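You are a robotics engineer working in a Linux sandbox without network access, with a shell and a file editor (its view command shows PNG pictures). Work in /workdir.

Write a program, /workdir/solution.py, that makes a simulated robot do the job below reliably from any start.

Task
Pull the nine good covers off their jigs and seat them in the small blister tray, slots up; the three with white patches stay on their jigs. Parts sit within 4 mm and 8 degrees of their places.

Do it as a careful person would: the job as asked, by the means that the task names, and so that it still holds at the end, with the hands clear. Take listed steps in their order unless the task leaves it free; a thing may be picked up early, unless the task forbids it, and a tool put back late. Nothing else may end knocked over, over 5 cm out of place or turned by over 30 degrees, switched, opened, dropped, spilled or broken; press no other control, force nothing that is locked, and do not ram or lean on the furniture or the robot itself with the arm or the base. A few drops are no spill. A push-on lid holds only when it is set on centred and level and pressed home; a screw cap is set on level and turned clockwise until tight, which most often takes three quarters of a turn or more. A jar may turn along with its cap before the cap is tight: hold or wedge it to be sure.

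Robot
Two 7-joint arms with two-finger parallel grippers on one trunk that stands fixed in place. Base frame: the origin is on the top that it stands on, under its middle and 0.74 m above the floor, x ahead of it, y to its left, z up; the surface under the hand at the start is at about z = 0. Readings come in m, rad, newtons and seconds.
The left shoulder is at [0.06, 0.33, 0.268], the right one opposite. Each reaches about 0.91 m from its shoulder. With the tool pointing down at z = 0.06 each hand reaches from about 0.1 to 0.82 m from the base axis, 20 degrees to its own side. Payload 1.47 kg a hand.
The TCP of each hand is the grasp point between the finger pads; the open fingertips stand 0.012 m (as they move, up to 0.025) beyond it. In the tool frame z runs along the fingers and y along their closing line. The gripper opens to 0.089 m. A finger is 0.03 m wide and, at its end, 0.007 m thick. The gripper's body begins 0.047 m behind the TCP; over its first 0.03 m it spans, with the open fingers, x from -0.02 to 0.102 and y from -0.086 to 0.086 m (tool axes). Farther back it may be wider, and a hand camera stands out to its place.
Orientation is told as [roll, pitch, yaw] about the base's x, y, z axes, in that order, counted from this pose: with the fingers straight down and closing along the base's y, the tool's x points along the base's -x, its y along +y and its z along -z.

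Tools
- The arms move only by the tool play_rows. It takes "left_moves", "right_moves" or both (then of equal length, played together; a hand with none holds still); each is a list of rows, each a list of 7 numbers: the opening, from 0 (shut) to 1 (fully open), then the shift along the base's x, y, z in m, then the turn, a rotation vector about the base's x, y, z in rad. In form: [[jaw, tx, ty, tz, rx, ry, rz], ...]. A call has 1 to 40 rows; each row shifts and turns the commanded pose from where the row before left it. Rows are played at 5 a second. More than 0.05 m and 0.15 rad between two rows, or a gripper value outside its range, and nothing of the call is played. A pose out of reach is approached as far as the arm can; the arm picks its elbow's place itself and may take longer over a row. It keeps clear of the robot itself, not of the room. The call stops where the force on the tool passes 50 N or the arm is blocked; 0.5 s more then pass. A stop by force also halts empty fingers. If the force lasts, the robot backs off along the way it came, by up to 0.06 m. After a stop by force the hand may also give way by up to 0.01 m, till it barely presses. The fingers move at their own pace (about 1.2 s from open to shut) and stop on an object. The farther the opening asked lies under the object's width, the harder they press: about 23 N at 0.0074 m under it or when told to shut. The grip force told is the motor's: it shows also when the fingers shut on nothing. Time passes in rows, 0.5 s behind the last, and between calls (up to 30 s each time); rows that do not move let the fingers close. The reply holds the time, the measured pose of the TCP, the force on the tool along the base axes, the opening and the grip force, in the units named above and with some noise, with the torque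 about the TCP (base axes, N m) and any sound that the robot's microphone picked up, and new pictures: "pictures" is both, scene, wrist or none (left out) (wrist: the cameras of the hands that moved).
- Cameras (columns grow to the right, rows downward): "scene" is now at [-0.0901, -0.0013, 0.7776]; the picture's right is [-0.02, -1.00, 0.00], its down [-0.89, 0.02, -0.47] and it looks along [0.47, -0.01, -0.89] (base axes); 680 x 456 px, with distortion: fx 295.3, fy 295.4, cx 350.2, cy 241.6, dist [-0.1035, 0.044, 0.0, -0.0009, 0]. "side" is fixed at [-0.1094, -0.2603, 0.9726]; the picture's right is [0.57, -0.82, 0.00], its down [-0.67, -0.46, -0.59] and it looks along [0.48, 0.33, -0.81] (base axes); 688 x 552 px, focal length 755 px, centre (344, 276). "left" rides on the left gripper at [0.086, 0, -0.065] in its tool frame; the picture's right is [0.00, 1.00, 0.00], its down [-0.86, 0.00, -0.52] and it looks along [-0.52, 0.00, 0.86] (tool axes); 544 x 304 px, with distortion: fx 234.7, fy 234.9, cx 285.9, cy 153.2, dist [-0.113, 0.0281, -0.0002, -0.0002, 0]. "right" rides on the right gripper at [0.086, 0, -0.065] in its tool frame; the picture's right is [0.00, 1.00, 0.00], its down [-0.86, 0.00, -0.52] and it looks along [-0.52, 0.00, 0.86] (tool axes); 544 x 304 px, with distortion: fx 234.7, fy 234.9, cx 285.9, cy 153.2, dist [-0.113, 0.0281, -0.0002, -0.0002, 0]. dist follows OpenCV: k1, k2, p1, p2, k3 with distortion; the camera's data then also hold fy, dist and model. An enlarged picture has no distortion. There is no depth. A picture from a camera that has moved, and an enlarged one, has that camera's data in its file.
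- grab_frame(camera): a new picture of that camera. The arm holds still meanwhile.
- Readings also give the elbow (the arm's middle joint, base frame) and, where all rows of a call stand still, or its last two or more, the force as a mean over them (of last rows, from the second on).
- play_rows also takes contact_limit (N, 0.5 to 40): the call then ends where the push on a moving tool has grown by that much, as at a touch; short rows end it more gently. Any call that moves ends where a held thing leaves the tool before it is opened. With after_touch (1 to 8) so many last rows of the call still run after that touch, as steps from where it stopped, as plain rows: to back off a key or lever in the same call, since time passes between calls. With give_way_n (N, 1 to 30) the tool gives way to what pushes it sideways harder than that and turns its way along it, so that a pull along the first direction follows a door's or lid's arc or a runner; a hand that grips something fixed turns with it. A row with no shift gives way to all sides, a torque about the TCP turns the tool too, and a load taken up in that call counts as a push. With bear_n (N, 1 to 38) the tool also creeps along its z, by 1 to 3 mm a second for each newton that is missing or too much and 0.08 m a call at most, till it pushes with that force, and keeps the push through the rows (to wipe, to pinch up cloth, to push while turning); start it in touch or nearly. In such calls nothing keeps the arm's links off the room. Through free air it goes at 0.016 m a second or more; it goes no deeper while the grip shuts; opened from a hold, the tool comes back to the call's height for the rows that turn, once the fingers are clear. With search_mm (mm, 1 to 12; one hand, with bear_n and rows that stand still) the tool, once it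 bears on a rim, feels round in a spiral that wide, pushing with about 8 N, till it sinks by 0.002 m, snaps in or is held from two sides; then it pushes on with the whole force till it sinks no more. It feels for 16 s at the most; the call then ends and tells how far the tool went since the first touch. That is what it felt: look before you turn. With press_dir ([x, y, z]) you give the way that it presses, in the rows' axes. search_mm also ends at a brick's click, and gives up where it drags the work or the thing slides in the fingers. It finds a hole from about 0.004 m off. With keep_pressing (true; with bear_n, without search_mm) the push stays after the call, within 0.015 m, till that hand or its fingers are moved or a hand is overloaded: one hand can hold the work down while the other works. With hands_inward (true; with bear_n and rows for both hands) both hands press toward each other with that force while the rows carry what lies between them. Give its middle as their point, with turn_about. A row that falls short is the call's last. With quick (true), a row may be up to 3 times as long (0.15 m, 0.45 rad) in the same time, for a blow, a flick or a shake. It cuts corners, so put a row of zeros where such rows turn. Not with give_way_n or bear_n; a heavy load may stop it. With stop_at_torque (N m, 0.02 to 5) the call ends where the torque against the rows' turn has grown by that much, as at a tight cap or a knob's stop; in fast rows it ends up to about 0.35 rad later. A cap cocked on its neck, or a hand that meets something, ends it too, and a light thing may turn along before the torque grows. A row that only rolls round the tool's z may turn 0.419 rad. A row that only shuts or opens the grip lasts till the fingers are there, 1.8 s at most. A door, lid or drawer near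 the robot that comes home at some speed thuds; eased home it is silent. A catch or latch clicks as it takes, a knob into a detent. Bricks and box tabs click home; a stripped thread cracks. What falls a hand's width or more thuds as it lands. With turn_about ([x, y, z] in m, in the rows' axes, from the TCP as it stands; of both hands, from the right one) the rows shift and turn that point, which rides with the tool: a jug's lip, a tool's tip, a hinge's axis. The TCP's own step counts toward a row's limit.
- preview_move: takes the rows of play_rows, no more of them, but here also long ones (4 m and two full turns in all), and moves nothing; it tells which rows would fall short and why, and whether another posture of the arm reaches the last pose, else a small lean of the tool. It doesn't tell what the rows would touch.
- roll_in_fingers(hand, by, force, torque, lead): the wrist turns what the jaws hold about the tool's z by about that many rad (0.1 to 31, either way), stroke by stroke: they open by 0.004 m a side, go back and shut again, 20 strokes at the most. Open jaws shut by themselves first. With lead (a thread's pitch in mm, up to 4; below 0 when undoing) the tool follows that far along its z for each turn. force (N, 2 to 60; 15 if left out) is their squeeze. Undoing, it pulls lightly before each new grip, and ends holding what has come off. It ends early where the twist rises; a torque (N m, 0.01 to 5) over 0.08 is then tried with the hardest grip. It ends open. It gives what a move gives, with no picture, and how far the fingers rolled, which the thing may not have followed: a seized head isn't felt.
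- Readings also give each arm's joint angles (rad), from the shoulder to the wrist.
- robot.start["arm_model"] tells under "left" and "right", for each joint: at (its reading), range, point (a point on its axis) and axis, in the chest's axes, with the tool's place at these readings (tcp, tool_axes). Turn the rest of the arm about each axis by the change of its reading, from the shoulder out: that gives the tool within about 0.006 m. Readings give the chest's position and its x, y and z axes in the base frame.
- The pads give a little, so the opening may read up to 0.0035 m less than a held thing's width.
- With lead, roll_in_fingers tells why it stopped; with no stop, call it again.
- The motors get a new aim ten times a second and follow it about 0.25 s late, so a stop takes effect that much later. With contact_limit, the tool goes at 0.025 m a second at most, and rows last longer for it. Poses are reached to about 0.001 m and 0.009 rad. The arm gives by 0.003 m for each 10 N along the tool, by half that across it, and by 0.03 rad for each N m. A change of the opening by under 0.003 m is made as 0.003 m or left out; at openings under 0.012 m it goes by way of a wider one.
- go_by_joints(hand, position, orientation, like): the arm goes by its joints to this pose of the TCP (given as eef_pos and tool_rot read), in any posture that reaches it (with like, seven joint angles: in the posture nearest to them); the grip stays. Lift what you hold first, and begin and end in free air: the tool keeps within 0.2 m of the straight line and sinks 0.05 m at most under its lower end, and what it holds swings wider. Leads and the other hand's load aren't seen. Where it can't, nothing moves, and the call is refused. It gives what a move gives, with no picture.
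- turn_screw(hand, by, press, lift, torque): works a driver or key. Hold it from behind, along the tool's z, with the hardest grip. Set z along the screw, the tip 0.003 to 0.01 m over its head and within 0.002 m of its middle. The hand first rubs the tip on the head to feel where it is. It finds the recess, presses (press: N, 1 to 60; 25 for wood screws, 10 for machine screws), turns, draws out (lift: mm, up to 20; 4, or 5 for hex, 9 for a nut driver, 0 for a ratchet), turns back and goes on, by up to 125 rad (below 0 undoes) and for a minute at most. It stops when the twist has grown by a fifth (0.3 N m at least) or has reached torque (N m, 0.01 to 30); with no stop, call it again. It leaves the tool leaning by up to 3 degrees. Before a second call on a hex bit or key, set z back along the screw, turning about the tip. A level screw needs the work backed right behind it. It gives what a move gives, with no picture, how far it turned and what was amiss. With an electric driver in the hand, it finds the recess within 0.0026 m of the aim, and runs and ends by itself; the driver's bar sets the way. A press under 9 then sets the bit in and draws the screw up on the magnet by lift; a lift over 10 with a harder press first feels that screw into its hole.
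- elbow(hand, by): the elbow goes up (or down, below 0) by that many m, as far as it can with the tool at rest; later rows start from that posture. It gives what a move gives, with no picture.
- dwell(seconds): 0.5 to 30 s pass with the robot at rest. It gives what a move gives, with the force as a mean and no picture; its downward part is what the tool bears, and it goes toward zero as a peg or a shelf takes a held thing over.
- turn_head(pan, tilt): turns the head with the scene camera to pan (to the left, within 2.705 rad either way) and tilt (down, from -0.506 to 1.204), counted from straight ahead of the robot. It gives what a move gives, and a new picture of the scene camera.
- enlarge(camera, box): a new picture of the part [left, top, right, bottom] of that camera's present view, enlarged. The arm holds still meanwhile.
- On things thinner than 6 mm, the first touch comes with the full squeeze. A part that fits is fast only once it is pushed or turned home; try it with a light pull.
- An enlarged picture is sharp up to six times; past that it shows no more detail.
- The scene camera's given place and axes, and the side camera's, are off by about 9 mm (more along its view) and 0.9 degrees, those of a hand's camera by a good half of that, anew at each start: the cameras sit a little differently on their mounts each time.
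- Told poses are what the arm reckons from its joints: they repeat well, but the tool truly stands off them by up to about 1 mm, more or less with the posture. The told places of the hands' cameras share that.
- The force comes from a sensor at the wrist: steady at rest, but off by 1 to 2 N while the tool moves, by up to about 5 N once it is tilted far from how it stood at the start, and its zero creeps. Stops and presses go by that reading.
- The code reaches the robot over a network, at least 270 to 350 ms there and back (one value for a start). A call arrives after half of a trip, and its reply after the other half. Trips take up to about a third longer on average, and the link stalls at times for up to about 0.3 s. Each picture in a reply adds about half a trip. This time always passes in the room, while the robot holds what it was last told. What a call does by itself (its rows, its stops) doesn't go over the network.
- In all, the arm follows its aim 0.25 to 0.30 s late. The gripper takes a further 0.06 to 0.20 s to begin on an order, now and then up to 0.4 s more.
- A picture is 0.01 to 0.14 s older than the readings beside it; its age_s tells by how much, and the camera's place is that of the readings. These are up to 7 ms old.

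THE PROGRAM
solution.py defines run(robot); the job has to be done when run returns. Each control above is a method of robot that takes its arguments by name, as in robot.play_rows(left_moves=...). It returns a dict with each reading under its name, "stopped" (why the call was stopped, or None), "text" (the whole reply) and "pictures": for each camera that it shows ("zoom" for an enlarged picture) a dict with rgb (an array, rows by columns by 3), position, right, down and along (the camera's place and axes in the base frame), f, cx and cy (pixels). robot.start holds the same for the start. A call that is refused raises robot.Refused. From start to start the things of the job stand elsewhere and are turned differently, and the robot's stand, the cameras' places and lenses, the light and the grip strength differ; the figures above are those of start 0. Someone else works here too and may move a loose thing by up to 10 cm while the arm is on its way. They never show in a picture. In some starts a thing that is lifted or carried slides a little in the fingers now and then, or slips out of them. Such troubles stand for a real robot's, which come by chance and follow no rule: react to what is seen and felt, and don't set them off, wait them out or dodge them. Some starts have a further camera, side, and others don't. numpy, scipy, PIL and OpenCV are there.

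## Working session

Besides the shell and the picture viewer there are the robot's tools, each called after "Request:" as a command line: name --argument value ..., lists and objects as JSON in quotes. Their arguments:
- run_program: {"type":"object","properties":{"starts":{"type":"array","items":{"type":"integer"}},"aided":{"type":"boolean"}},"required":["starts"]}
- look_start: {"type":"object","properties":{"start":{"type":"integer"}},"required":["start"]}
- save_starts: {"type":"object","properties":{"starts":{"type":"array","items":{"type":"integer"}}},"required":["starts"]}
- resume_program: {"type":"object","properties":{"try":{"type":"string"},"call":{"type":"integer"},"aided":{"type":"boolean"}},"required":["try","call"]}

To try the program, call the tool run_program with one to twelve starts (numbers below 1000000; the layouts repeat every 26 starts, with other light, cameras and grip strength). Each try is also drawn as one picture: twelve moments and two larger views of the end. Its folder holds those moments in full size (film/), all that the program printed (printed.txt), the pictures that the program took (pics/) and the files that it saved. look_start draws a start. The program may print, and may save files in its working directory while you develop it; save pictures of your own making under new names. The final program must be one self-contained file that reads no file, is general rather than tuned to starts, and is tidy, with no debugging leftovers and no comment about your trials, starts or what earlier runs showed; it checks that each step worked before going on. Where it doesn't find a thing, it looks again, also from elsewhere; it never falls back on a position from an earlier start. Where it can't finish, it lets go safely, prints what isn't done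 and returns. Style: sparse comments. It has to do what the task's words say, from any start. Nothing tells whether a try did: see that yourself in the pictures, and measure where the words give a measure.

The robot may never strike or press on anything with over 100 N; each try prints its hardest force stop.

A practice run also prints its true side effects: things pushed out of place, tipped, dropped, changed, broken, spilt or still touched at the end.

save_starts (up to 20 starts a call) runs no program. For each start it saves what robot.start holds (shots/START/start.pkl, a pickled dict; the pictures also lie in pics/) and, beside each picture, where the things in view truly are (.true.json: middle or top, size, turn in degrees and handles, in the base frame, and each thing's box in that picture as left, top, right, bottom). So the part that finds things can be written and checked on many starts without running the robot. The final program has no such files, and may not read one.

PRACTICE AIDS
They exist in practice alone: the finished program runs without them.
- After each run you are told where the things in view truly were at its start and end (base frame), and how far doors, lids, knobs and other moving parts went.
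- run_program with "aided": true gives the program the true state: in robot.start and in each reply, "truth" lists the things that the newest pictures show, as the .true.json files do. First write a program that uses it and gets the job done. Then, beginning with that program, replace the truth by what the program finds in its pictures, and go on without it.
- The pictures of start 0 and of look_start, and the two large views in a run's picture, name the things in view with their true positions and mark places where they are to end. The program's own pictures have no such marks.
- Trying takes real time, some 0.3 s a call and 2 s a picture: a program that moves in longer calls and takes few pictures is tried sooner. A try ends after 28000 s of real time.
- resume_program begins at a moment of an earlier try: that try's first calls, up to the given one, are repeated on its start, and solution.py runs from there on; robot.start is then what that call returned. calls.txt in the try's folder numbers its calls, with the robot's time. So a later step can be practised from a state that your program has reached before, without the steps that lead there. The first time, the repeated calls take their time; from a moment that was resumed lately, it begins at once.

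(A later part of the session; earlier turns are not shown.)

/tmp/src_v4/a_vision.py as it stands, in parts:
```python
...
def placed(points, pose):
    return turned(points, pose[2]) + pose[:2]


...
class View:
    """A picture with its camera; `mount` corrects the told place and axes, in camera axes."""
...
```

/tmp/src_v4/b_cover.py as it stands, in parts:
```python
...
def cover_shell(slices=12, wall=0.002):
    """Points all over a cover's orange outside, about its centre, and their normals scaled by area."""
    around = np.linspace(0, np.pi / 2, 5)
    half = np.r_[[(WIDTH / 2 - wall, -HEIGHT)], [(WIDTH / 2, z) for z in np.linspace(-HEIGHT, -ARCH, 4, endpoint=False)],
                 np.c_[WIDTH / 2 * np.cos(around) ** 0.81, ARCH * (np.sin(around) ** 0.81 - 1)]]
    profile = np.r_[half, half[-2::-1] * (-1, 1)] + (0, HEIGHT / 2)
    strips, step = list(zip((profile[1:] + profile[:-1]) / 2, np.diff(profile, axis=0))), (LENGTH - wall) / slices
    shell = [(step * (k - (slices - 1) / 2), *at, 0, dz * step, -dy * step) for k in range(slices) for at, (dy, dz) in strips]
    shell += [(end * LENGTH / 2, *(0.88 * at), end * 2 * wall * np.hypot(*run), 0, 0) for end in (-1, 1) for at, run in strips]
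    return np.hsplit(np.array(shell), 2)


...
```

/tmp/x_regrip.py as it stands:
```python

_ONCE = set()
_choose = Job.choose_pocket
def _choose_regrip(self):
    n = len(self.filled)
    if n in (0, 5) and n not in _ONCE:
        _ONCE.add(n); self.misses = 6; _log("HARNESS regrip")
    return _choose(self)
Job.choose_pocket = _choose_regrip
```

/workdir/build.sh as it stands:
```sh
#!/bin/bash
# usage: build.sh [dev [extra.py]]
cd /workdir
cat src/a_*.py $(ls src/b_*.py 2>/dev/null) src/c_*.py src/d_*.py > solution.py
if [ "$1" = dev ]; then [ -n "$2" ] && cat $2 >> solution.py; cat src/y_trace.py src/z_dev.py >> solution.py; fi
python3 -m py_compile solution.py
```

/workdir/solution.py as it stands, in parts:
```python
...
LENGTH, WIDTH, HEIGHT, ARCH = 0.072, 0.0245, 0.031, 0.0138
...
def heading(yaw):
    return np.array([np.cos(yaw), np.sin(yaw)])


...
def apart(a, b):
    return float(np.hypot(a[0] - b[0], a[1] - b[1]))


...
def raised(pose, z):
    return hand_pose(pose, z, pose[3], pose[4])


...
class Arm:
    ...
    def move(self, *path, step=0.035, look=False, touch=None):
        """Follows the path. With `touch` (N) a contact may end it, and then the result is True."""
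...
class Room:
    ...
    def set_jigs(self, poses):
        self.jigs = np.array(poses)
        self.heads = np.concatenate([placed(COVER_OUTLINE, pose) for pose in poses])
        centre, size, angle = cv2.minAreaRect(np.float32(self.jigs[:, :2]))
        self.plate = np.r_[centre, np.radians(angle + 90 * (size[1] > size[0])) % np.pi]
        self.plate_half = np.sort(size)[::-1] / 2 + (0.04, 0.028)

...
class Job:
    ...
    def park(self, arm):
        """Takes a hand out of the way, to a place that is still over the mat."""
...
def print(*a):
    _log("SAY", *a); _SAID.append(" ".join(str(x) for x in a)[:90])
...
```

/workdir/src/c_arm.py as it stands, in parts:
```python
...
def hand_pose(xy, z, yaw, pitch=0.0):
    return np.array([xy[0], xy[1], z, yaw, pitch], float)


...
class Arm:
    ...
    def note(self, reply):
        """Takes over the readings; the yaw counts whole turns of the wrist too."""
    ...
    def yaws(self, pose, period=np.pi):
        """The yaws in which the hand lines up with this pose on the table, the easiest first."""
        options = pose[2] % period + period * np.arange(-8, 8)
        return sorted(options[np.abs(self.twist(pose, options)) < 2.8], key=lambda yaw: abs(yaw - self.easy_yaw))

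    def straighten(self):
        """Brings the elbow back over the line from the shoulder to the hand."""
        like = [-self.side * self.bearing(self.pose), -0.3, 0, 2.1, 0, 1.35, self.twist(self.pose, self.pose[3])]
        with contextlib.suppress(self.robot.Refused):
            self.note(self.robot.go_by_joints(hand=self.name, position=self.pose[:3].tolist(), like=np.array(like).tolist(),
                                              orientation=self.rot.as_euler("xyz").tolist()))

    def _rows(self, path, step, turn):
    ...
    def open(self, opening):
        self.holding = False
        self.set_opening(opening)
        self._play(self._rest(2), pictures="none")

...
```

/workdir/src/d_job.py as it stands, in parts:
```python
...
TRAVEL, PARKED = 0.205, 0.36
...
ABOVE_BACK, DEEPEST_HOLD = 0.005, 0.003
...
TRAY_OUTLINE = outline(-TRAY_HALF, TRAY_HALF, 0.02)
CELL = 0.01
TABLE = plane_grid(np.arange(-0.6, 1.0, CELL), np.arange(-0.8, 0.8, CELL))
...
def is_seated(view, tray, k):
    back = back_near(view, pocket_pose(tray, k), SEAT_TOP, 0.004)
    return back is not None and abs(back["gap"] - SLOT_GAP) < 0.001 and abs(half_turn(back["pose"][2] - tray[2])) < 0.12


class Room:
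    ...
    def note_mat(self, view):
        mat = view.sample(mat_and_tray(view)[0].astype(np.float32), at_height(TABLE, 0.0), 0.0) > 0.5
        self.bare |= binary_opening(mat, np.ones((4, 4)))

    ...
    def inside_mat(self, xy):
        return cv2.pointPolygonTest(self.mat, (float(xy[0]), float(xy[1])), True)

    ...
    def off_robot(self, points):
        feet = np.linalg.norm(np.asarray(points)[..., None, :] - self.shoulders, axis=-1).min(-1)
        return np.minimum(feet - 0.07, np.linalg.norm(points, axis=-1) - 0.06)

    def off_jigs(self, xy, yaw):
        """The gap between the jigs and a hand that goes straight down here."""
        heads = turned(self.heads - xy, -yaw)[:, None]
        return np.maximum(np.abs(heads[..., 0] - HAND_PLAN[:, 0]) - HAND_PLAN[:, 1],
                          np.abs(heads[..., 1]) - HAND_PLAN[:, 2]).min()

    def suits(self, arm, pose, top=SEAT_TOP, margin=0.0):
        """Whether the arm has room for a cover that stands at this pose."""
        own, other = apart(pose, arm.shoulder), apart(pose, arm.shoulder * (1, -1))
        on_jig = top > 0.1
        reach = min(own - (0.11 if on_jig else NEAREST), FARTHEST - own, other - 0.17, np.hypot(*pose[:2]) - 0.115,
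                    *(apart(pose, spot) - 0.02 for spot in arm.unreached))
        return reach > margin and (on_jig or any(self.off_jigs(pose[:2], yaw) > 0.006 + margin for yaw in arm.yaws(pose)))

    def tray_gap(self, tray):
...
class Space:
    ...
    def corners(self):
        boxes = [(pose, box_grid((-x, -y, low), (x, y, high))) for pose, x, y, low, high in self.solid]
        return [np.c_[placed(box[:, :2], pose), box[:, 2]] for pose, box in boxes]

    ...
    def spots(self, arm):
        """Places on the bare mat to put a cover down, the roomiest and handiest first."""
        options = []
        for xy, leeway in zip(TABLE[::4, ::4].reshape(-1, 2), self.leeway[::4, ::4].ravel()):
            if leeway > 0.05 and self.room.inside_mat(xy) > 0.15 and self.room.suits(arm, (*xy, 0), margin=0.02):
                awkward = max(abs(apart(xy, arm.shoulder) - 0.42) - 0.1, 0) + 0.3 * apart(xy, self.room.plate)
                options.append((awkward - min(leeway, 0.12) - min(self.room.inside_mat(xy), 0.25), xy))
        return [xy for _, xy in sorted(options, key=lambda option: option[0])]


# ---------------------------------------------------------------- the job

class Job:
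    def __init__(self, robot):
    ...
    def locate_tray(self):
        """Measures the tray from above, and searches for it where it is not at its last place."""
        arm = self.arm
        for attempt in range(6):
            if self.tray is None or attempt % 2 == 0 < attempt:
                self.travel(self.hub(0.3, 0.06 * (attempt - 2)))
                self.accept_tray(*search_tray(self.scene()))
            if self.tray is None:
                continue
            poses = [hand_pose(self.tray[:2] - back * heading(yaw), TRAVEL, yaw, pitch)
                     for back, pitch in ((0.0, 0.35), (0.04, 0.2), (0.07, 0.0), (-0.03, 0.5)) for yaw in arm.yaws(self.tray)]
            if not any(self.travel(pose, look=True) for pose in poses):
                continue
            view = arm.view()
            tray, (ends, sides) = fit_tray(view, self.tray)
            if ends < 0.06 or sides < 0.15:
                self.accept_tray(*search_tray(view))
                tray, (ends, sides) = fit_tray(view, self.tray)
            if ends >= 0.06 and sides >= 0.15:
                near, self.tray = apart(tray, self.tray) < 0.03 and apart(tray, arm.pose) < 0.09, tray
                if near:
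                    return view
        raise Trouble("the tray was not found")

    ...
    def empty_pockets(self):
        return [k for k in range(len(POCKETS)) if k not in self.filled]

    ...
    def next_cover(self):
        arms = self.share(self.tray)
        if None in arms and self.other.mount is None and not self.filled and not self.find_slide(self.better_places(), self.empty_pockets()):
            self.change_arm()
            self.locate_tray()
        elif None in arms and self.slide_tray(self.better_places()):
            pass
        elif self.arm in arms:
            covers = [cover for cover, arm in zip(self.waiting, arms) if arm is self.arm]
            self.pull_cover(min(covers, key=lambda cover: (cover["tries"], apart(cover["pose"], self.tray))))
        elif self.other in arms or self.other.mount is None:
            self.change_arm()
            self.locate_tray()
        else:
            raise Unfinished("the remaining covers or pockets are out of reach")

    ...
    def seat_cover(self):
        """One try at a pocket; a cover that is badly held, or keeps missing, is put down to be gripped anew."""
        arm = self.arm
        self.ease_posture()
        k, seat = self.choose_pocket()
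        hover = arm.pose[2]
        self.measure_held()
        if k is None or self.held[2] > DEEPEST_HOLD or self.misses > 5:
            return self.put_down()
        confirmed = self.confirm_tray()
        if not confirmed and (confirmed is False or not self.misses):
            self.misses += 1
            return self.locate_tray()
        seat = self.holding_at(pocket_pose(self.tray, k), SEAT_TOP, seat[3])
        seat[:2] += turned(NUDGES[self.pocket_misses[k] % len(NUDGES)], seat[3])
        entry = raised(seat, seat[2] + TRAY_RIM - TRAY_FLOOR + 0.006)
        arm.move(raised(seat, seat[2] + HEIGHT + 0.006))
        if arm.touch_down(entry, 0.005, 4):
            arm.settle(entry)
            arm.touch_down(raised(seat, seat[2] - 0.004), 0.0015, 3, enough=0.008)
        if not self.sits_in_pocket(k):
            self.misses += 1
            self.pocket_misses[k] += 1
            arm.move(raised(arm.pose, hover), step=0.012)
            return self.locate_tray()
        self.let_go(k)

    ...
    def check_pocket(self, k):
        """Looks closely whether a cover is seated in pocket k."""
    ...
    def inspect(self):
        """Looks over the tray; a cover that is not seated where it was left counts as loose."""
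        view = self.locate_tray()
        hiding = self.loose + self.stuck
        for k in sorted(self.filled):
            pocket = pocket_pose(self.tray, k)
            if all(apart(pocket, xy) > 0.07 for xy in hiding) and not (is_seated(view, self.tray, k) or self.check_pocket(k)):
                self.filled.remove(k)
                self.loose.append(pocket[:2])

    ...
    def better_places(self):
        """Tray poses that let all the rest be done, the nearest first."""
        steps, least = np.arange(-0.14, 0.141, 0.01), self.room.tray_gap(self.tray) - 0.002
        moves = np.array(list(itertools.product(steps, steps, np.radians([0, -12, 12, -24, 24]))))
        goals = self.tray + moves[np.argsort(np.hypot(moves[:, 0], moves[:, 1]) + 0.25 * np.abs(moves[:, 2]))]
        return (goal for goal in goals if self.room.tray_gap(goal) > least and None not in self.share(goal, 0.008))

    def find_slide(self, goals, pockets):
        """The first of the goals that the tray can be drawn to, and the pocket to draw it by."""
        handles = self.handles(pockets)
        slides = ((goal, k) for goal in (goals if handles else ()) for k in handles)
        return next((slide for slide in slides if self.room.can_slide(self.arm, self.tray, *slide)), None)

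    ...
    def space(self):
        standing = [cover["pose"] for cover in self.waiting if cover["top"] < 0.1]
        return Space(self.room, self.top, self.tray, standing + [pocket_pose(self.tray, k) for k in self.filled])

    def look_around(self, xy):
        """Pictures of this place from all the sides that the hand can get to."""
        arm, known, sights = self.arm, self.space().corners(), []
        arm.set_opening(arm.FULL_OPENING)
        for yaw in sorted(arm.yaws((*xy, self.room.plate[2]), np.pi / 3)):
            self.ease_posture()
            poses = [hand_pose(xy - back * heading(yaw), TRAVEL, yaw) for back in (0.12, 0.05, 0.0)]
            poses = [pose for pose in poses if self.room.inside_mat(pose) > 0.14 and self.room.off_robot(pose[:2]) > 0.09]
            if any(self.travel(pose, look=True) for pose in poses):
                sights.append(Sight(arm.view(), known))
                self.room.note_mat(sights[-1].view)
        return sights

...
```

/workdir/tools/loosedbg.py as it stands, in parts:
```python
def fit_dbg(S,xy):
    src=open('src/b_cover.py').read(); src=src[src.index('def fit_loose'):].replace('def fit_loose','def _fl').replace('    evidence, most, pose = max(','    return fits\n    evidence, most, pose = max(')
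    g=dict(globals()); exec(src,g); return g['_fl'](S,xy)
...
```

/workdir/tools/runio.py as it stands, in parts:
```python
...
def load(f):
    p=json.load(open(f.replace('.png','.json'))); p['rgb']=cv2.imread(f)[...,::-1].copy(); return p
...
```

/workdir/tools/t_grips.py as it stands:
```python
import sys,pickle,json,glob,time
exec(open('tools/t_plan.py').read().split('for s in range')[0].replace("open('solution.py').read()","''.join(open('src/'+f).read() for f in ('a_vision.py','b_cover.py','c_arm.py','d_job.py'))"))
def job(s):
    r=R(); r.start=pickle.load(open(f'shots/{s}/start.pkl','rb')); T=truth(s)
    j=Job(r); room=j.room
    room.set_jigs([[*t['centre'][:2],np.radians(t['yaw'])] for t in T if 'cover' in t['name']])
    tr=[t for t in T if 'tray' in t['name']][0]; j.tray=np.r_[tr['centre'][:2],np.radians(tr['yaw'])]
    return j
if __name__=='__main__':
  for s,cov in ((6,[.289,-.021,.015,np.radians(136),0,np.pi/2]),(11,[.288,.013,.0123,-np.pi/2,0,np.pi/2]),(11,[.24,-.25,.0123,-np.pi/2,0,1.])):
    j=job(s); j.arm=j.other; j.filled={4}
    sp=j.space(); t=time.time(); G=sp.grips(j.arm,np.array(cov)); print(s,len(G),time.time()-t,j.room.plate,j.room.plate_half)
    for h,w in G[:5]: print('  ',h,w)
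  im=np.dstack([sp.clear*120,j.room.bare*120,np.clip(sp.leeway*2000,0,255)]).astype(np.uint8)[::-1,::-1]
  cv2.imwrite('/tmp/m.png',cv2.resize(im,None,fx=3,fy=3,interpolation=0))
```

Request:
run_program --starts '[126,103,122]' --aided true

```text
start 126: the program ran to its end; ended at 463 s after 256 calls; force stops 0; side effects: none; picture: runs/020_start126/film.png
truly, at the start (base frame, m): small blister tray middle [0.232, 0.068, 0.008], turned -80.0 degrees; good cover middle [0.38, 0.27, 0.124], turned -76.0 degrees; good cover middle [0.38, 0.094, 0.124], turned -85.0 degrees; good cover middle [0.38, 0.006, 0.124], turned -59.0 degrees; good cover middle [0.38, -0.17, 0.124], turned -117.0 degrees; good cover middle [0.46, 0.27, 0.124], turned -108.0 degrees; good cover middle [0.46, 0.182, 0.124], turned -82.0 degrees; good cover middle [0.46, 0.094, 0.124], turned -64.0 degrees; good cover middle [0.46, -0.082, 0.124], turned -120.0 degrees; good cover middle [0.46, -0.17, 0.124], turned -73.0 degrees; patchy cover middle [0.38, -0.082, 0.124], turned -99.0 degrees; trial jig middle [0.38, -0.082, 0.086], turned -99.0 degrees; trial jig middle [0.38, -0.17, 0.086], turned -117.0 degrees; trial jig middle [0.46, -0.082, 0.086], turned -120.0 degrees; trial jig middle [0.46, -0.17, 0.086], turned -73.0 degrees; patchy cover middle [0.38, 0.182, 0.124], turned -112.0 degrees
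truly, at the end (base frame, m): small blister tray middle [0.224, 0.047, 0.008], turned -80.0 degrees; good cover middle [0.211, 0.127, 0.02], turned -80.0 degrees; good cover middle [0.28, -0.026, 0.02], turned -80.0 degrees; good cover middle [0.225, 0.047, 0.02], turned -80.0 degrees; good cover middle [0.252, 0.135, 0.02], turned -80.0 degrees; good cover middle [0.183, 0.039, 0.02], turned -80.0 degrees; good cover middle [0.169, 0.119, 0.02], turned -80.0 degrees; good cover middle [0.265, 0.053, 0.02], turned -81.0 degrees; good cover middle [0.238, -0.034, 0.02], turned -80.0 degrees; good cover middle [0.196, -0.041, 0.02], turned -81.0 degrees; patchy cover middle [0.46, 0.006, 0.124], turned -96.0 degrees; trial jig middle [0.38, 0.006, 0.086], turned -59.0 degrees; trial jig middle [0.38, 0.094, 0.086], turned -85.0 degrees; trial jig middle [0.46, 0.006, 0.086], turned -96.0 degrees; trial jig middle [0.46, 0.094, 0.086], turned -64.0 degrees; patchy cover middle [0.38, -0.082, 0.124], turned -99.0 degrees
Done: all 9 good covers are seated in the tray

start 103: the program ran to its end; ended at 66 s after 39 calls; force stops 0; side effects: none; picture: runs/020_start103/film.png
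truly, at the start (base frame, m): small blister tray middle [0.192, 0.171, 0.008], turned -105.0 degrees; good cover middle [0.389, 0.134, 0.124], turned -121.0 degrees; good cover middle [0.264, 0.01, 0.124], turned -130.0 degrees; good cover middle [0.202, -0.052, 0.124], turned -104.0 degrees; good cover middle [0.078, -0.177, 0.124], turned -162.0 degrees; good cover middle [0.445, 0.078, 0.124], turned -153.0 degrees; good cover middle [0.383, 0.015, 0.124], turned -127.0 degrees; good cover middle [0.321, -0.047, 0.124], turned -109.0 degrees; good cover middle [0.197, -0.171, 0.124], turned -165.0 degrees; good cover middle [0.134, -0.233, 0.124], turned -118.0 degrees; patchy cover middle [0.259, -0.109, 0.124], turned -141.0 degrees; trial jig middle [0.259, -0.109, 0.086], turned -141.0 degrees; trial jig middle [0.321, -0.047, 0.086], turned -109.0 degrees; trial jig middle [0.389, 0.134, 0.086], turned -121.0 degrees; trial jig middle [0.197, -0.171, 0.086], turned -165.0 degrees; patchy cover middle [0.327, 0.072, 0.124], turned -157.0 degrees
truly, at the end (base frame, m): small blister tray middle [0.192, 0.171, 0.008], turned -105.0 degrees; good cover middle [0.389, 0.134, 0.124], turned -121.0 degrees; good cover middle [0.191, 0.17, 0.02], turned -105.0 degrees; good cover middle [0.202, -0.052, 0.124], turned -104.0 degrees; good cover middle [0.078, -0.177, 0.124], turned -162.0 degrees; good cover middle [0.445, 0.078, 0.124], turned -153.0 degrees; good cover middle [0.383, 0.015, 0.124], turned -127.0 degrees; good cover middle [0.321, -0.047, 0.124], turned -109.0 degrees; good cover middle [0.197, -0.171, 0.124], turned -165.0 degrees; good cover middle [0.134, -0.233, 0.124], turned -118.0 degrees; patchy cover middle [0.259, -0.109, 0.124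], turned -141.0 degrees; trial jig middle [0.264, 0.01, 0.086], turned -130.0 degrees; trial jig middle [0.202, -0.052, 0.086], turned -104.0 degrees; trial jig middle [0.321, -0.047, 0.086], turned -109.0 degrees; trial jig middle [0.259, -0.109, 0.086], turned -141.0 degrees; patchy cover middle [0.327, 0.072, 0.124], turned -157.0 degrees
Stopped: there is no place to put the cover down | Not done: 9 of the 9 good covers are not in the tray, 8 of them still on jigs

start 122: the program ran to its end; ended at 518 s after 267 calls; force stops 0; side effects: none; picture: runs/020_start122/film.png
truly, at the start (base frame, m): small blister tray middle [0.199, -0.045, 0.008], turned 88.0 degrees; good cover middle [0.33, 0.17, 0.124], turned -76.0 degrees; good cover middle [0.33, -0.006, 0.124], turned -85.0 degrees; good cover middle [0.33, -0.094, 0.124], turned -59.0 degrees; good cover middle [0.33, -0.27, 0.124], turned -117.0 degrees; good cover middle [0.41, 0.17, 0.124], turned -108.0 degrees; good cover middle [0.41, 0.082, 0.124], turned -82.0 degrees; good cover middle [0.41, -0.006, 0.124], turned -64.0 degrees; good cover middle [0.41, -0.182, 0.124], turned -120.0 degrees; good cover middle [0.41, -0.27, 0.124], turned -73.0 degrees; patchy cover middle [0.33, 0.082, 0.124], turned -112.0 degrees; trial jig middle [0.33, 0.082, 0.086], turned -112.0 degrees; trial jig middle [0.33, -0.006, 0.086], turned -85.0 degrees; outer plate middle [0.272, -0.72, 0.015], turned -90.0 degrees; outer plate middle [0.318, -0.72, 0.015], turned -90.0 degrees; inner link middle [0.285, -0.63, 0.009], turned -20.0 degrees
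truly, at the end (base frame, m): small blister tray middle [0.205, -0.043, 0.008], turned 86.0 degrees; good cover middle [0.253, 0.035, 0.02], turned -94.0 degrees; good cover middle [0.241, -0.126, 0.02], turned -94.0 degrees; good cover middle [0.205, -0.044, 0.02], turned -93.0 degrees; good cover middle [0.157, -0.12, 0.02], turned -95.0 degrees; good cover middle [0.163, -0.039, 0.02], turned -94.0 degrees; good cover middle [0.2, -0.123, 0.02], turned -94.0 degrees; good cover middle [0.247, -0.046, 0.02], turned -94.0 degrees; good cover middle [0.211, 0.038, 0.02], turned -94.0 degrees; good cover middle [0.169, 0.041, 0.02], turned -94.0 degrees; patchy cover middle [0.41, -0.094, 0.124], turned -96.0 degrees; trial jig middle [0.33, -0.094, 0.086], turned -59.0 degrees; trial jig middle [0.41, -0.094, 0.086], turned -96.0 degrees; trial jig middle [0.33, -0.006, 0.086], turned -85.0 degrees; trial jig middle [0.41, -0.006, 0.086], turned -64.0 degrees; patchy cover middle [0.33, -0.182, 0.124], turned -99.0 degrees
Done: all 9 good covers are seated in the tray
```

```bash
cd /workdir && cat > tools/t_spots.py <<'EOF'
__name__='x'
exec(open('tools/t_grips.py').read())
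from PIL import Image
def pics(d):
    for f in sorted(glob.glob(d+'/pics/*_right.json'))[1:7]:
        j=json.load(open(f)); j['rgb']=np.array(Image.open(f[:-4]+'png').convert('RGB')); yield j
j=job(25); j.arm=j.other; room=j.room
for p in pics('runs/020_start103'): room.note_mat(View(p))
sp=j.space()
S=5
img=np.zeros(TABLE.shape[:2]+(3,),np.uint8); img[sp.clear]=(50,50,50); img[room.bare]=(60,120,60)
img=cv2.resize(img,None,fx=S,fy=S,interpolation=0)
P=lambda xy:(int((xy[1]+.8)/CELL*S),int((xy[0]+.6)/CELL*S))
cv2.polylines(img,[np.array([P(p[0]) for p in room.mat])],True,(255,255,255))
for g in room.jigs: cv2.circle(img,P(g),4,(0,128,255),-1)
cv2.polylines(img,[np.array([P(p) for p in placed(TRAY_OUTLINE,j.tray)])],True,(255,200,0))
for xy,lw in zip(TABLE[::2,::2].reshape(-1,2),sp.leeway[::2,::2].ravel()):
    if lw>0.04 and room.suits(j.arm,(*xy,0),margin=0.01):
        m=room.inside_mat(xy)
        cv2.circle(img,P(xy),3 if lw>.05 else 1,(255,0,255) if m>.14 else (0,255,255) if m>.1 else (0,0,255),-1)
cv2.imwrite('/tmp/m.png',img[::-1,::-1][100:700,50:750])
EOF
python3 tools/t_spots.py
```

```text
(no output)
```

View /tmp/m.png

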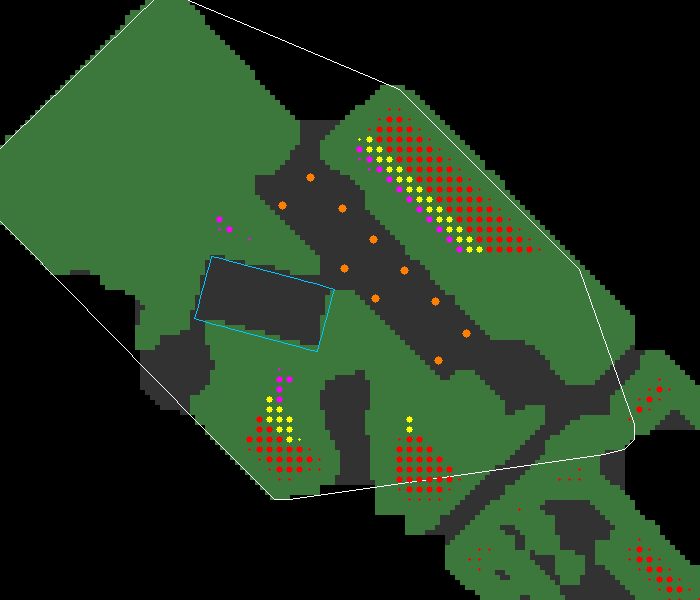

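```bash
cd /workdir && python3 - <<'EOF'
p='src/d_job.py'; s=open(p).read()
def rep(a,b):
    global s
    assert s.count(a)==1,(s.count(a),a)
    s=s.replace(a,b)
i=s.index('        options = []\n        for xy, leeway in zip(TABLE'); k=s.index('\n\n# ---------------------------------------------------------------- the job')
s=s[:i]+'''        room, options, spots = self.room, [], []
        for xy, leeway in zip(TABLE[::2, ::2].reshape(-1, 2), self.leeway[::2, ::2].ravel()):
            if leeway > 0.05 and room.inside_mat(xy) > 0.14 and room.suits(arm, (*xy, 0), margin=0.01):
                awkward = max(abs(apart(xy, arm.shoulder) - 0.42) - 0.1, 0) + 0.3 * apart(xy, room.plate)
                options.append((awkward - min(leeway, 0.12) - min(room.inside_mat(xy), 0.25), xy))
        for _, xy in sorted(options, key=lambda option: option[0]):
            if all(apart(xy, spot) > 0.035 for spot in spots):
                spots.append(xy)
        return spots
'''+s[k:]
rep('''        if k is None or self.held[2] > DEEPEST_HOLD or self.misses > 5:
''','''        if k is None or (self.held[2] > DEEPEST_HOLD or self.misses > 5) and self.space().spots(arm):
''')
# tidy long lines
rep('''        return reach > margin and (on_jig or any(self.off_jigs(pose[:2], yaw) > 0.006 + margin for yaw in arm.yaws(pose)))
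''','''        gaps = (self.off_jigs(pose[:2], yaw) for yaw in arm.yaws(pose))
        return reach > margin and (on_jig or any(gap > 0.006 + margin for gap in gaps))
''')
rep('''            poses = [hand_pose(self.tray[:2] - back * heading(yaw), TRAVEL, yaw, pitch)
                     for back, pitch in ((0.0, 0.35), (0.04, 0.2), (0.07, 0.0), (-0.03, 0.5)) for yaw in arm.yaws(self.tray)]
''','''            poses = [hand_pose(self.tray[:2] - back * heading(yaw), TRAVEL, yaw, pitch)
                     for back, pitch in ((0.0, 0.35), (0.04, 0.2), (0.07, 0.0), (-0.03, 0.5))
                     for yaw in arm.yaws(self.tray)]
''')
rep('''        if None in arms and self.other.mount is None and not self.filled and not self.find_slide(self.better_places(), self.empty_pockets()):
''','''        untried = self.other.mount is None and not self.filled
        if None in arms and untried and not self.find_slide(self.better_places(), self.empty_pockets()):
''')
rep('''            if all(apart(pocket, xy) > 0.07 for xy in hiding) and not (is_seated(view, self.tray, k) or self.check_pocket(k)):
''','''            hidden = any(apart(pocket, xy) < 0.07 for xy in hiding)
            if not (hidden or is_seated(view, self.tray, k) or self.check_pocket(k)):
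''')
rep('''            poses = [pose for pose in poses if self.room.inside_mat(pose) > 0.14 and self.room.off_robot(pose[:2]) > 0.09]
''','''            poses = [pose for pose in poses if room.inside_mat(pose) > 0.14 and room.off_robot(pose[:2]) > 0.09]
''')
rep('''        arm, known, sights = self.arm, self.space().corners(), []''','''        arm, room, known, sights = self.arm, self.room, self.space().corners(), []''')
rep('''arm.yaws((*xy, self.room.plate[2]), np.pi / 3)''','''arm.yaws((*xy, room.plate[2]), np.pi / 3)''')
rep('''                self.room.note_mat(sights[-1].view)''','''                room.note_mat(sights[-1].view)''')
open(p,'w').write(s)

p='src/c_arm.py'; s=open(p).read()
rep('''        with contextlib.suppress(self.robot.Refused):
            self.note(self.robot.go_by_joints(hand=self.name, position=self.pose[:3].tolist(), like=np.array(like).tolist(),
                                              orientation=self.rot.as_euler("xyz").tolist()))
''','''        position, orientation = self.pose[:3].tolist(), self.rot.as_euler("xyz").tolist()
        with contextlib.suppress(self.robot.Refused):
            self.note(self.robot.go_by_joints(hand=self.name, position=position, orientation=orientation,
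                                              like=[float(angle) for angle in like]))
''')
open(p,'w').write(s)

p='src/b_cover.py'; s=open(p).read()
rep('''    half = np.r_[[(WIDTH / 2 - wall, -HEIGHT)], [(WIDTH / 2, z) for z in np.linspace(-HEIGHT, -ARCH, 4, endpoint=False)],
''','''    half = np.r_[[(WIDTH / 2 - wall, -HEIGHT)],
                 [(WIDTH / 2, z) for z in np.linspace(-HEIGHT, -ARCH, 4, endpoint=False)],
''')
rep('''step) for k in range(slices) for at, (dy, dz) in strips]''','''step)
             for k in range(slices) for at, (dy, dz) in strips]''')
rep('''0, 0) for end in (-1, 1) for at, run in strips]''','''0, 0)
              for end in (-1, 1) for at, run in strips]''')
open(p,'w').write(s)
EOF
./build.sh; awk 'length>120' solution.py; cat > /tmp/t.py <<'EOF'
__name__='x'
exec(open('tools/t_grips.py').read())
for s in range(26):
    j=job(s); sp=j.space(); print(s,[len(sp.spots(a)) for a in (j.arm,j.other)],end=' ')
EOF
python3 /tmp/t.py; ./build.sh dev /tmp/x_regrip.py
```

```text
0 [38, 17] 1 [39, 21] 2 [37, 28] 3 [43, 28] 4 [40, 38] 5 [34, 31] 6 [27, 25] 7 [36, 23] 8 [16, 14] 9 [36, 21] 10 [39, 27] 11 [9, 21] 12 [41, 22] 13 [33, 29] 14 [35, 19] 15 [39, 37] 16 [34, 29] 17 [35, 37] 18 [17, 9] 19 [25, 25] 20 [49, 30] 21 [52, 33] 22 [38, 28] 23 [21, 28] 24 [33, 27] 25 [49, 3] 
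```

Request:
run_program --starts '[103]' --aided true

```text
start 103: the program ran to its end; ended at 877 s after 466 calls; force stops 0; side effects: pressed on wally- with the arm or base; picture: runs/021_start103/film.png
truly, at the start (base frame, m): small blister tray middle [0.192, 0.171, 0.008], turned -105.0 degrees; good cover middle [0.389, 0.134, 0.124], turned -121.0 degrees; good cover middle [0.264, 0.01, 0.124], turned -130.0 degrees; good cover middle [0.202, -0.052, 0.124], turned -104.0 degrees; good cover middle [0.078, -0.177, 0.124], turned -162.0 degrees; good cover middle [0.445, 0.078, 0.124], turned -153.0 degrees; good cover middle [0.383, 0.015, 0.124], turned -127.0 degrees; good cover middle [0.321, -0.047, 0.124], turned -109.0 degrees; good cover middle [0.197, -0.171, 0.124], turned -165.0 degrees; good cover middle [0.134, -0.233, 0.124], turned -118.0 degrees; patchy cover middle [0.259, -0.109, 0.124], turned -141.0 degrees; trial jig middle [0.259, -0.109, 0.086], turned -141.0 degrees; trial jig middle [0.321, -0.047, 0.086], turned -109.0 degrees; trial jig middle [0.389, 0.134, 0.086], turned -121.0 degrees; trial jig middle [0.197, -0.171, 0.086], turned -165.0 degrees; patchy cover middle [0.327, 0.072, 0.124], turned -157.0 degrees
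truly, at the end (base frame, m): small blister tray middle [0.194, 0.172, 0.008], turned -105.0 degrees; good cover middle [0.194, 0.172, 0.02], turned -104.0 degrees; good cover middle [0.175, 0.262, 0.02], turned 75.0 degrees; good cover middle [0.214, 0.084, 0.02], turned -105.0 degrees; good cover middle [0.216, 0.251, 0.02], turned -105.0 degrees; good cover middle [0.174, 0.094, 0.02], turned -105.0 degrees; good cover middle [0.236, 0.161, 0.02], turned -105.0 degrees; good cover middle [0.256, 0.239, 0.02], turned -105.0 degrees; good cover middle [0.132, 0.105, 0.02], turned -105.0 degrees; good cover middle [0.154, 0.184, 0.02], turned -105.0 degrees; patchy cover middle [0.259, -0.109, 0.124], turned -141.0 degrees; trial jig middle [0.202, -0.052, 0.086], turned -104.0 degrees; trial jig middle [0.264, 0.01, 0.086], turned -130.0 degrees; trial jig middle [0.259, -0.109, 0.086], turned -141.0 degrees; trial jig middle [0.321, -0.047, 0.086], turned -109.0 degrees; patchy cover middle [0.14, -0.115, 0.124], turned -144.0 degrees
right arm was stopped in row 13 (right hand): the arm was blocked (forearm on somethin | the right arm was stopped in row 1 (right hand): the arm was blocked (forearm on something | the right arm was stopped in row 1 (right hand): the arm was blocked (forearm on something | the right arm was stopped in row 1 (right hand): the arm was blocked (forearm on something | the right arm was stopped in row 1 (right hand): the arm was blocked (forearm on something | the right arm was stopped in row 1 (right hand): the arm was blocked (forearm on something | Done: all 9 good covers are seated in the tray
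```

```bash
cd /workdir && f=runs/021_start103/log.txt; grep -n "HARNESS\|reach_in\|SAY\|find_loose\|change_arm" $f | cut -c1-130 | head -40; n=$(grep -n -m1 "forearm" $f | cut -d: -f1); sed -n "$((n-7)),$((n+12))p" $f | grep -v TRUE | cut -c1-200
```

```text
18:   36.7 change_arm() -> None
30:   51.0 HARNESS regrip
37:   58.2 SAY a cover slipped from the fingers
50:   90.0 find_loose([0.1909 0.1711]) -> [ 0.1654  0.1909  0.0262  1.5936 -0.0238  0.5288]
55:  116.3 reach_in([ 0.1654  0.1909  0.0372 -4.1836  0.05  ]) -> True
64:  137.5 reach_in([ 0.34    0.24    0.0271 -2.8128  0.95  ]) -> True
104:  201.5 find_loose([0.34 0.24]) -> [ 0.4074  0.2627  0.0123  4.6319 -0.0024  1.9021]
108:  226.4 reach_in([ 0.4074  0.2627  0.0253 -2.8103  1.1   ]) -> True
118:  239.6 reach_in([ 0.04    0.12    0.0268 -2.3118 -0.55  ]) -> None
122:  253.9 reach_in([ 0.04    0.12    0.0268 -3.0972 -0.55  ]) -> True
135:  268.4 find_loose([0.04 0.12]) -> [ 0.0319  0.1201  0.0189  2.2989 -0.1438  1.4721]
139:  284.2 reach_in([ 0.0369  0.1196  0.0259 -3.2403 -0.55  ]) -> True
149:  307.3 reach_in([ 0.34    0.24    0.0264 -2.8128  0.95  ]) -> False
172:  344.1 find_loose([0.34 0.24]) -> [0.3442 0.24   0.0123 4.7077 0.0007 1.9002]
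178:  368.9 reach_in([ 0.3395  0.2384  0.0273  0.3294 -0.55  ]) -> True
188:  381.5 reach_in([0.34   0.24   0.0248 0.3288 1.1   ]) -> None
191:  381.5 reach_in([0.04   0.12   0.026  0.8298 0.95  ]) -> None
195:  397.1 reach_in([ 0.34    0.24    0.026  -2.8128  0.95  ]) -> True
218:  432.6 find_loose([0.34 0.24]) -> [ 0.3537  0.2443  0.0161 -0.0068  0.0152  1.903 ]
388:  609.6 HARNESS regrip
395:  627.8 reach_in([ 0.38   -0.14    0.038  -1.8204  0.05  ]) -> True
411:  655.9 find_loose([ 0.38 -0.14]) -> [ 0.3792 -0.1384  0.0157  0.0026  0.0038  1.3176]
431:  699.5 find_loose([ 0.3792 -0.1384]) -> [ 0.3654 -0.1921  0.0159  0.0119 -0.0011  1.3658]
461:  739.6 SAY the right arm was stopped in row 13 (right hand): the arm was blocked (forearm on something outside); the commande
464:  741.0 SAY the right arm was stopped in row 1 (right hand): the arm was blocked (forearm on something outside); the commanded
467:  743.1 SAY the right arm was stopped in row 1 (right hand): the arm was blocked (forearm on something outside); the commanded
470:  745.7 SAY the right arm was stopped in row 1 (right hand): the arm was blocked (forearm on something outside); the commanded
473:  747.3 SAY the right arm was stopped in row 1 (right hand): the arm was blocked (forearm on something outside); the commanded
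476:  749.8 SAY the right arm was stopped in row 1 (right hand): the arm was blocked (forearm on something outside); the commanded
643:  876.5 SAY Done: all 9 good covers are seated in the tray
  732.3   #375 r 2 [0.2494, 0.2302, 0.0401] [0.003, -0.002, -2.188] F [0.4, 0.2, 0.3] op 0.0329 J [0.58, 0.86, 0.84, 1.66, -0.75, 0.97, 0.74]  
  733.7   #376 r 3 [0.2497, 0.2298, 0.0597] [0.003, -0.002, -2.188] F [0.7, 0.2, 0.2] op 0.0329 J [0.57, 0.82, 0.86, 1.66, -0.72, 1.0, 0.72]  
  734.9   #377 r 2 [0.2497, 0.2295, 0.0906] [-0.003, 0.005, -2.191] F [0.7, 0.1, 0.4] op 0.0329 J [0.54, 0.77, 0.89, 1.66, -0.68, 1.04, 0.7] PIC 
  734.9 fit_tray(View, [0.2025 0.1631 0.9521], 0.0040) -> ([0.2022 0.1635 0.9474], [0.115 0.161])
  734.9 confirm_tray() -> True
  734.9 is_seated(View, [0.2023 0.1634 0.9497], 5) -> True
  734.9 seat_cover() -> None
  739.6   #379 r 13 [0.2608, -0.0255, 0.2941] [0.004, -0.001, -1.619] F [0.8, 0.1, 0.4] op 0.0329 J [-0.96, 0.72, 2.26, 2.2, -0.54, 1.47, -0.02]  STOP stopped in row 13 (right hand): the arm was block
  739.6 pick RAISED Trouble the right arm was stopped in row 13 (right hand): the arm was blocked (forearm on something outside); the commanded pose is now the measured one
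  739.6 SAY the right arm was stopped in row 13 (right hand): the arm was blocked (forearm on something outside); the commanded pose is now the measured one
  741.0   #381 r 1 [0.2593, -0.0265, 0.2949] [0.009, -0.005, -1.609] F [0.5, -0.1, 0.3] op 0.0329 J [-0.96, 0.72, 2.26, 2.2, -0.55, 1.48, -0.03]  STOP stopped in row 1 (right hand): the arm was blocke
  741.0 pick RAISED Trouble the right arm was stopped in row 1 (right hand): the arm was blocked (forearm on something outside); the commanded pose is now the measured one
  741.0 SAY the right arm was stopped in row 1 (right hand): the arm was blocked (forearm on something outside); the commanded pose is now the measured one
  743.1   #383 r 1 [0.2593, -0.0275, 0.2955] [0.012, -0.009, -1.6] F [0.6, 0.0, 0.3] op 0.0329 J [-1.01, 0.69, 2.29, 2.2, -0.52, 1.46, -0.06]  STOP stopped in row 1 (right hand): the arm was blocked (
  743.1 pick RAISED Trouble the right arm was stopped in row 1 (right hand): the arm was blocked (forearm on something outside); the commanded pose is now the measured one
  743.1 SAY the right arm was stopped in row 1 (right hand): the arm was blocked (forearm on something outside); the commanded pose is now the measured one
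  745.7   #385 r 1 [0.2596, -0.0351, 0.2991] [0.021, -0.002, -1.579] F [0.3, 0.0, 0.4] op 0.0329 J [-1.09, 0.68, 2.34, 2.22, -0.49, 1.45, -0.12]  STOP stopped in row 1 (right hand): the arm was blocke
  745.7 pick RAISED Trouble the right arm was stopped in row 1 (right hand): the arm was blocked (forearm on something outside); the commanded pose is now the measured one
  745.7 SAY the right arm was stopped in row 1 (right hand): the arm was blocked (forearm on something outside); the commanded pose is now the measured one
  747.3   #387 r 1 [0.2624, -0.0464, 0.301] [0.002, -0.002, -1.569] F [0.5, 0.1, 0.3] op 0.0329 J [-1.1, 0.72, 2.35, 2.23, -0.5, 1.48, -0.14]  STOP stopped in row 1 (right hand): the arm was blocked (
```

```bash
cd /workdir && cat > tools/t_elbow.py <<'EOF'
import sys,re,numpy as np
for d in sys.argv[1:]:
    best=(0,);mx3=0;n=0
    for l in open(d+'/log.txt'):
        n+='go_by_joints' in l
        m=re.match(r'\s*([\d.]+)\s+#\d+ ([lr]) \d+ \[([^\]]*)\].* J \[([^\]]*)\]',l)
        if not m: continue
        side=1 if m[2]=='l' else -1
        p=np.array(eval(m[3]));J=np.array(eval(m[4]))
        b=np.arctan2(p[1]-side*.33,p[0]-.06)
        lat=.3*np.sin(J[1])*np.sin(-side*J[0]-b)
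        mx3=max(mx3,abs(J[2]))
        if abs(lat)>best[0]: best=(abs(lat),m[1],m[2])
    print(d[-3:],'%.2f'%best[0],best[2],'J3 %.1f'%mx3,'n',n,end=' | ')
EOF
python3 tools/t_elbow.py runs/017* runs/018* runs/019* runs/02[01]*; echo; awk '$1>=699 && $1<=735' runs/021_start103/log.txt | grep " J " | sed 's/F \[[^]]*\]//' | cut -c1-140; grep -h -m2 -i "elbow" runs/*/calls.txt | head -3
```

```text
100 0.19 r J3 0.7 n 2 | 101 0.13 l J3 0.8 n 2 | 102 0.22 r J3 0.7 n 1 | 103 0.21 l J3 0.8 n 2 | 104 0.22 r J3 0.7 n 0 | 105 0.25 r J3 0.8 n 0 | 106 0.25 r J3 0.7 n 0 | 107 0.21 r J3 0.7 n 0 | 108 0.21 r J3 0.7 n 0 | 109 0.22 r J3 0.7 n 0 | 110 0.12 r J3 0.8 n 5 | 111 0.22 r J3 0.7 n 1 | 112 0.19 l J3 0.9 n 1 | 113 0.21 l J3 1.4 n 10 | 114 0.17 r J3 0.8 n 2 | 115 0.08 r J3 0.6 n 2 | 116 0.20 r J3 0.7 n 1 | 117 0.22 r J3 0.7 n 1 | 118 0.21 r J3 0.7 n 0 | 119 0.20 r J3 0.7 n 0 | 120 0.20 r J3 0.7 n 1 | 121 0.22 r J3 0.7 n 0 | 122 0.15 l J3 0.5 n 1 | 123 0.09 r J3 0.7 n 1 | 124 0.16 r J3 0.6 n 1 | 125 0.07 l J3 0.5 n 1 | 126 0.18 r J3 0.8 n 1 | 127 0.10 r J3 0.8 n 2 | 128 0.21 r J3 0.7 n 0 | 129 0.20 l J3 0.9 n 2 | 130 0.20 r J3 0.8 n 2 | 131 0.21 r J3 0.7 n 1 | 103 0.21 l J3 0.8 n 1 | 122 0.14 l J3 0.9 n 4 | 126 0.18 r J3 1.3 n 6 | 103 0.21 l J3 2.4 n 13 | 
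  699.5   #362 r 10 [0.2471, -0.1587, 0.2043] [0.005, 0.004, -0.264]  op 0.0884 J [0.83, -0.78, -0.08, 2.75, -0.05, 1.17, -2.09] PIC 
  711.2   #364 r 24 [0.0773, -0.1765, 0.1888] [-0.009, -0.005, -2.824]  op 0.0451 J [0.67, -1.54, 0.53, 2.94, 0.55, 1.71, 0.45] PIC 
  712.4   #365 r 1 [0.0774, -0.1772, 0.1653] [0.003, 0.003, -2.833]  op 0.0451 J [0.71, -1.57, 0.61, 3.0, 0.61, 1.68, 0.48]  
  714.4   #366 r 5 [0.0773, -0.176, 0.144] [0.005, 0.001, -2.833]  op 0.0451 J [0.77, -1.56, 0.66, 3.06, 0.66, 1.62, 0.51]  
  716.1   #367 r 2 [0.0779, -0.1767, 0.1441] [0.007, 0.002, -2.833]  op 0.0248 J [0.77, -1.56, 0.66, 3.06, 0.65, 1.62, 0.51]  
  718.1   #368 r 6 [0.0775, -0.1768, 0.1783] [-0.002, 0.003, -2.833]  op 0.0248 J [0.71, -1.54, 0.55, 2.98, 0.56, 1.68, 0.49]   heard: pop
  723.8   #370 r 19 [0.2489, 0.2302, 0.0904] [-0.004, -0.007, -2.189]  op 0.0244 J [0.54, 0.79, 0.91, 1.64, -0.69, 1.07, 0.7] PIC 
  725.2   #371 r 1 [0.2498, 0.2294, 0.077] [0.004, -0.002, -2.189]  op 0.0244 J [0.55, 0.8, 0.89, 1.66, -0.71, 1.04, 0.72]  
  727.0   #372 r 5 [0.2495, 0.2295, 0.0564] [-0.003, 0.005, -2.188]  op 0.0244 J [0.56, 0.83, 0.86, 1.67, -0.73, 0.99, 0.73]  
  730.5   #373 r 14 [0.2494, 0.2301, 0.0401] [-0.003, 0.005, -2.188]  op 0.0244 J [0.57, 0.85, 0.84, 1.67, -0.75, 0.96, 0.74]  STOP stopped 
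  732.3   #375 r 2 [0.2494, 0.2302, 0.0401] [0.003, -0.002, -2.188]  op 0.0329 J [0.58, 0.86, 0.84, 1.66, -0.75, 0.97, 0.74]  
  733.7   #376 r 3 [0.2497, 0.2298, 0.0597] [0.003, -0.002, -2.188]  op 0.0329 J [0.57, 0.82, 0.86, 1.66, -0.72, 1.0, 0.72]  
  734.9   #377 r 2 [0.2497, 0.2295, 0.0906] [-0.003, 0.005, -2.191]  op 0.0329 J [0.54, 0.77, 0.89, 1.66, -0.68, 1.04, 0.7] PIC 
```

```bash
cd /workdir && ./build.sh && cat >> solution.py <<'EOF'

def run(robot):
    job = Job(robot)
    job.room.set_jigs([(0.389, 0.134, 0), (0.078, -0.177, 0), (0.445, 0.078, 0), (0.134, -0.233, 0)])
    job.park(job.arm)
    arm = job.other
    def show(tag, r):
        arm.note(r); print(tag, round(r["t"], 1), np.round(arm.pose, 3), np.round(arm.joints, 2), r["right_elbow"], r["stopped"])
    for pos, yaw, like in (([0.25, 0.23, 0.205], -2.19, [.54, .77, .89, 1.66, -.68, 1.04, .7]),
                           ([0.25, 0.23, 0.205], -2.19, [1.8, .77, -.89, 1.66, .68, 1.04, .7]),
                           ([0.078, -0.177, 0.23], -2.83, [.71, -1.5, .7, 2.98, .7, 1.68, .49]),
                           ([0.26, -0.05, 0.23], -1.6, [.4, -.3, .8, 2.5, .2, 1.2, -.4])):
        arm.move(raised(arm.pose, 0.3))
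        show("J", robot.go_by_joints(hand="right", position=pos[:2] + [0.3], orientation=[0, 0, yaw], like=like))
        arm.move(raised(arm.pose, pos[2]))
        r = robot.elbow(hand="right", by=0.2); show("E", r)
    print(r["text"][:300])
EOF
```

```text
(no output)
```

Request:
run_program --starts '[103]' --aided true

```text
start 103: the program ran to its end; ended at 31 s after 18 calls; force stops 0; side effects: none; picture: runs/022_start103/film.png
truly, at the start (base frame, m): small blister tray middle [0.192, 0.171, 0.008], turned -105.0 degrees; good cover middle [0.389, 0.134, 0.124], turned -121.0 degrees; good cover middle [0.264, 0.01, 0.124], turned -130.0 degrees; good cover middle [0.202, -0.052, 0.124], turned -104.0 degrees; good cover middle [0.078, -0.177, 0.124], turned -162.0 degrees; good cover middle [0.445, 0.078, 0.124], turned -153.0 degrees; good cover middle [0.383, 0.015, 0.124], turned -127.0 degrees; good cover middle [0.321, -0.047, 0.124], turned -109.0 degrees; good cover middle [0.197, -0.171, 0.124], turned -165.0 degrees; good cover middle [0.134, -0.233, 0.124], turned -118.0 degrees; patchy cover middle [0.259, -0.109, 0.124], turned -141.0 degrees; trial jig middle [0.259, -0.109, 0.086], turned -141.0 degrees; trial jig middle [0.321, -0.047, 0.086], turned -109.0 degrees; trial jig middle [0.389, 0.134, 0.086], turned -121.0 degrees; trial jig middle [0.197, -0.171, 0.086], turned -165.0 degrees; patchy cover middle [0.327, 0.072, 0.124], turned -157.0 degrees
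truly, at the end (base frame, m): small blister tray middle [0.192, 0.171, 0.008], turned -105.0 degrees; good cover middle [0.389, 0.134, 0.124], turned -121.0 degrees; good cover middle [0.264, 0.01, 0.124], turned -130.0 degrees; good cover middle [0.202, -0.052, 0.124], turned -104.0 degrees; good cover middle [0.078, -0.177, 0.124], turned -162.0 degrees; good cover middle [0.445, 0.078, 0.124], turned -153.0 degrees; good cover middle [0.383, 0.015, 0.124], turned -127.0 degrees; good cover middle [0.321, -0.047, 0.124], turned -109.0 degrees; good cover middle [0.197, -0.171, 0.124], turned -165.0 degrees; good cover middle [0.134, -0.233, 0.124], turned -118.0 degrees; patchy cover middle [0.259, -0.109, 0.124], turned -141.0 degrees; trial jig middle [0.202, -0.052, 0.086], turned -104.0 degrees; trial jig middle [0.259, -0.109, 0.086], turned -141.0 degrees; trial jig middle [0.264, 0.01, 0.086], turned -130.0 degrees; trial jig middle [0.321, -0.047, 0.086], turned -109.0 degrees; patchy cover middle [0.14, -0.115, 0.124], turned -144.0 degrees
J 8.5 [ 0.249  0.23   0.3   -2.19  -0.004] [ 0.82  0.48  0.6   1.28 -0.26  1.47  0.44] [0.1561, -0.1839, 0.509] None
E 11.3 [ 0.25   0.23   0.206 -2.189  0.   ] [ 0.95  0.45  0.37  1.54 -0.17  1.18  0.39] [0.144, -0.179, 0.511] None
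J 14.9 [ 0.25   0.23   0.3   -2.194  0.   ] [ 1.76  0.51 -0.75  1.28  0.34  1.48  0.1 ] [0.0609, -0.1501, 0.505] None
E 17.6 [ 0.25   0.23   0.205 -2.194  0.   ] [ 1.69  0.49 -0.56  1.53  0.27  1.2   0.13] [0.0668, -0.1511, 0.506] None
J 21.9 [ 7.800e-02 -1.770e-01  3.000e-01 -2.828e+00 -2.000e-03] [ 0.69 -1.31  0.32  2.61  0.32  1.82  0.54] [-0.1589, -0.4888, 0.3921] None
E 24.6 [ 7.800e-02 -1.770e-01  2.300e-01 -2.834e+00  2.000e-03] [ 1.14 -1.3   0.2   2.85  0.19  1.59  0.89] [-0.0609, -0.5699, 0.3949] None
J 28.6 [ 0.261 -0.05   0.3   -1.604  0.   ] [ 0.4  -0.52  0.44  2.27  0.22  1.35 -0.8 ] [-0.043, -0.3501, 0.5472] None
E 31.1 [ 0.26  -0.05   0.23  -1.597  0.   ] [ 0.63 -0.45  0.28  2.45  0.13  1.13 -0.71] [-0.0149, -0.367, 0.5538] None
t: 31.1
left_eef_pos: [0.3196, 0.4794, 0.3599]
left_tool_rot: [0.0, 0.0, 1.067]
left_force: [-0.3, -0.4, 0.0]
left_wrist_torque: [0.07, -0.05, 0.0]
left_opening: 0.0888
left_grip_force: 0.1
left_joint angles: [0.625, -0.892, -0.661, 2.159, -0.506, 1.733, -1.995]
left_elbow: [-0.0849, 0.4739, 0.4839]
```

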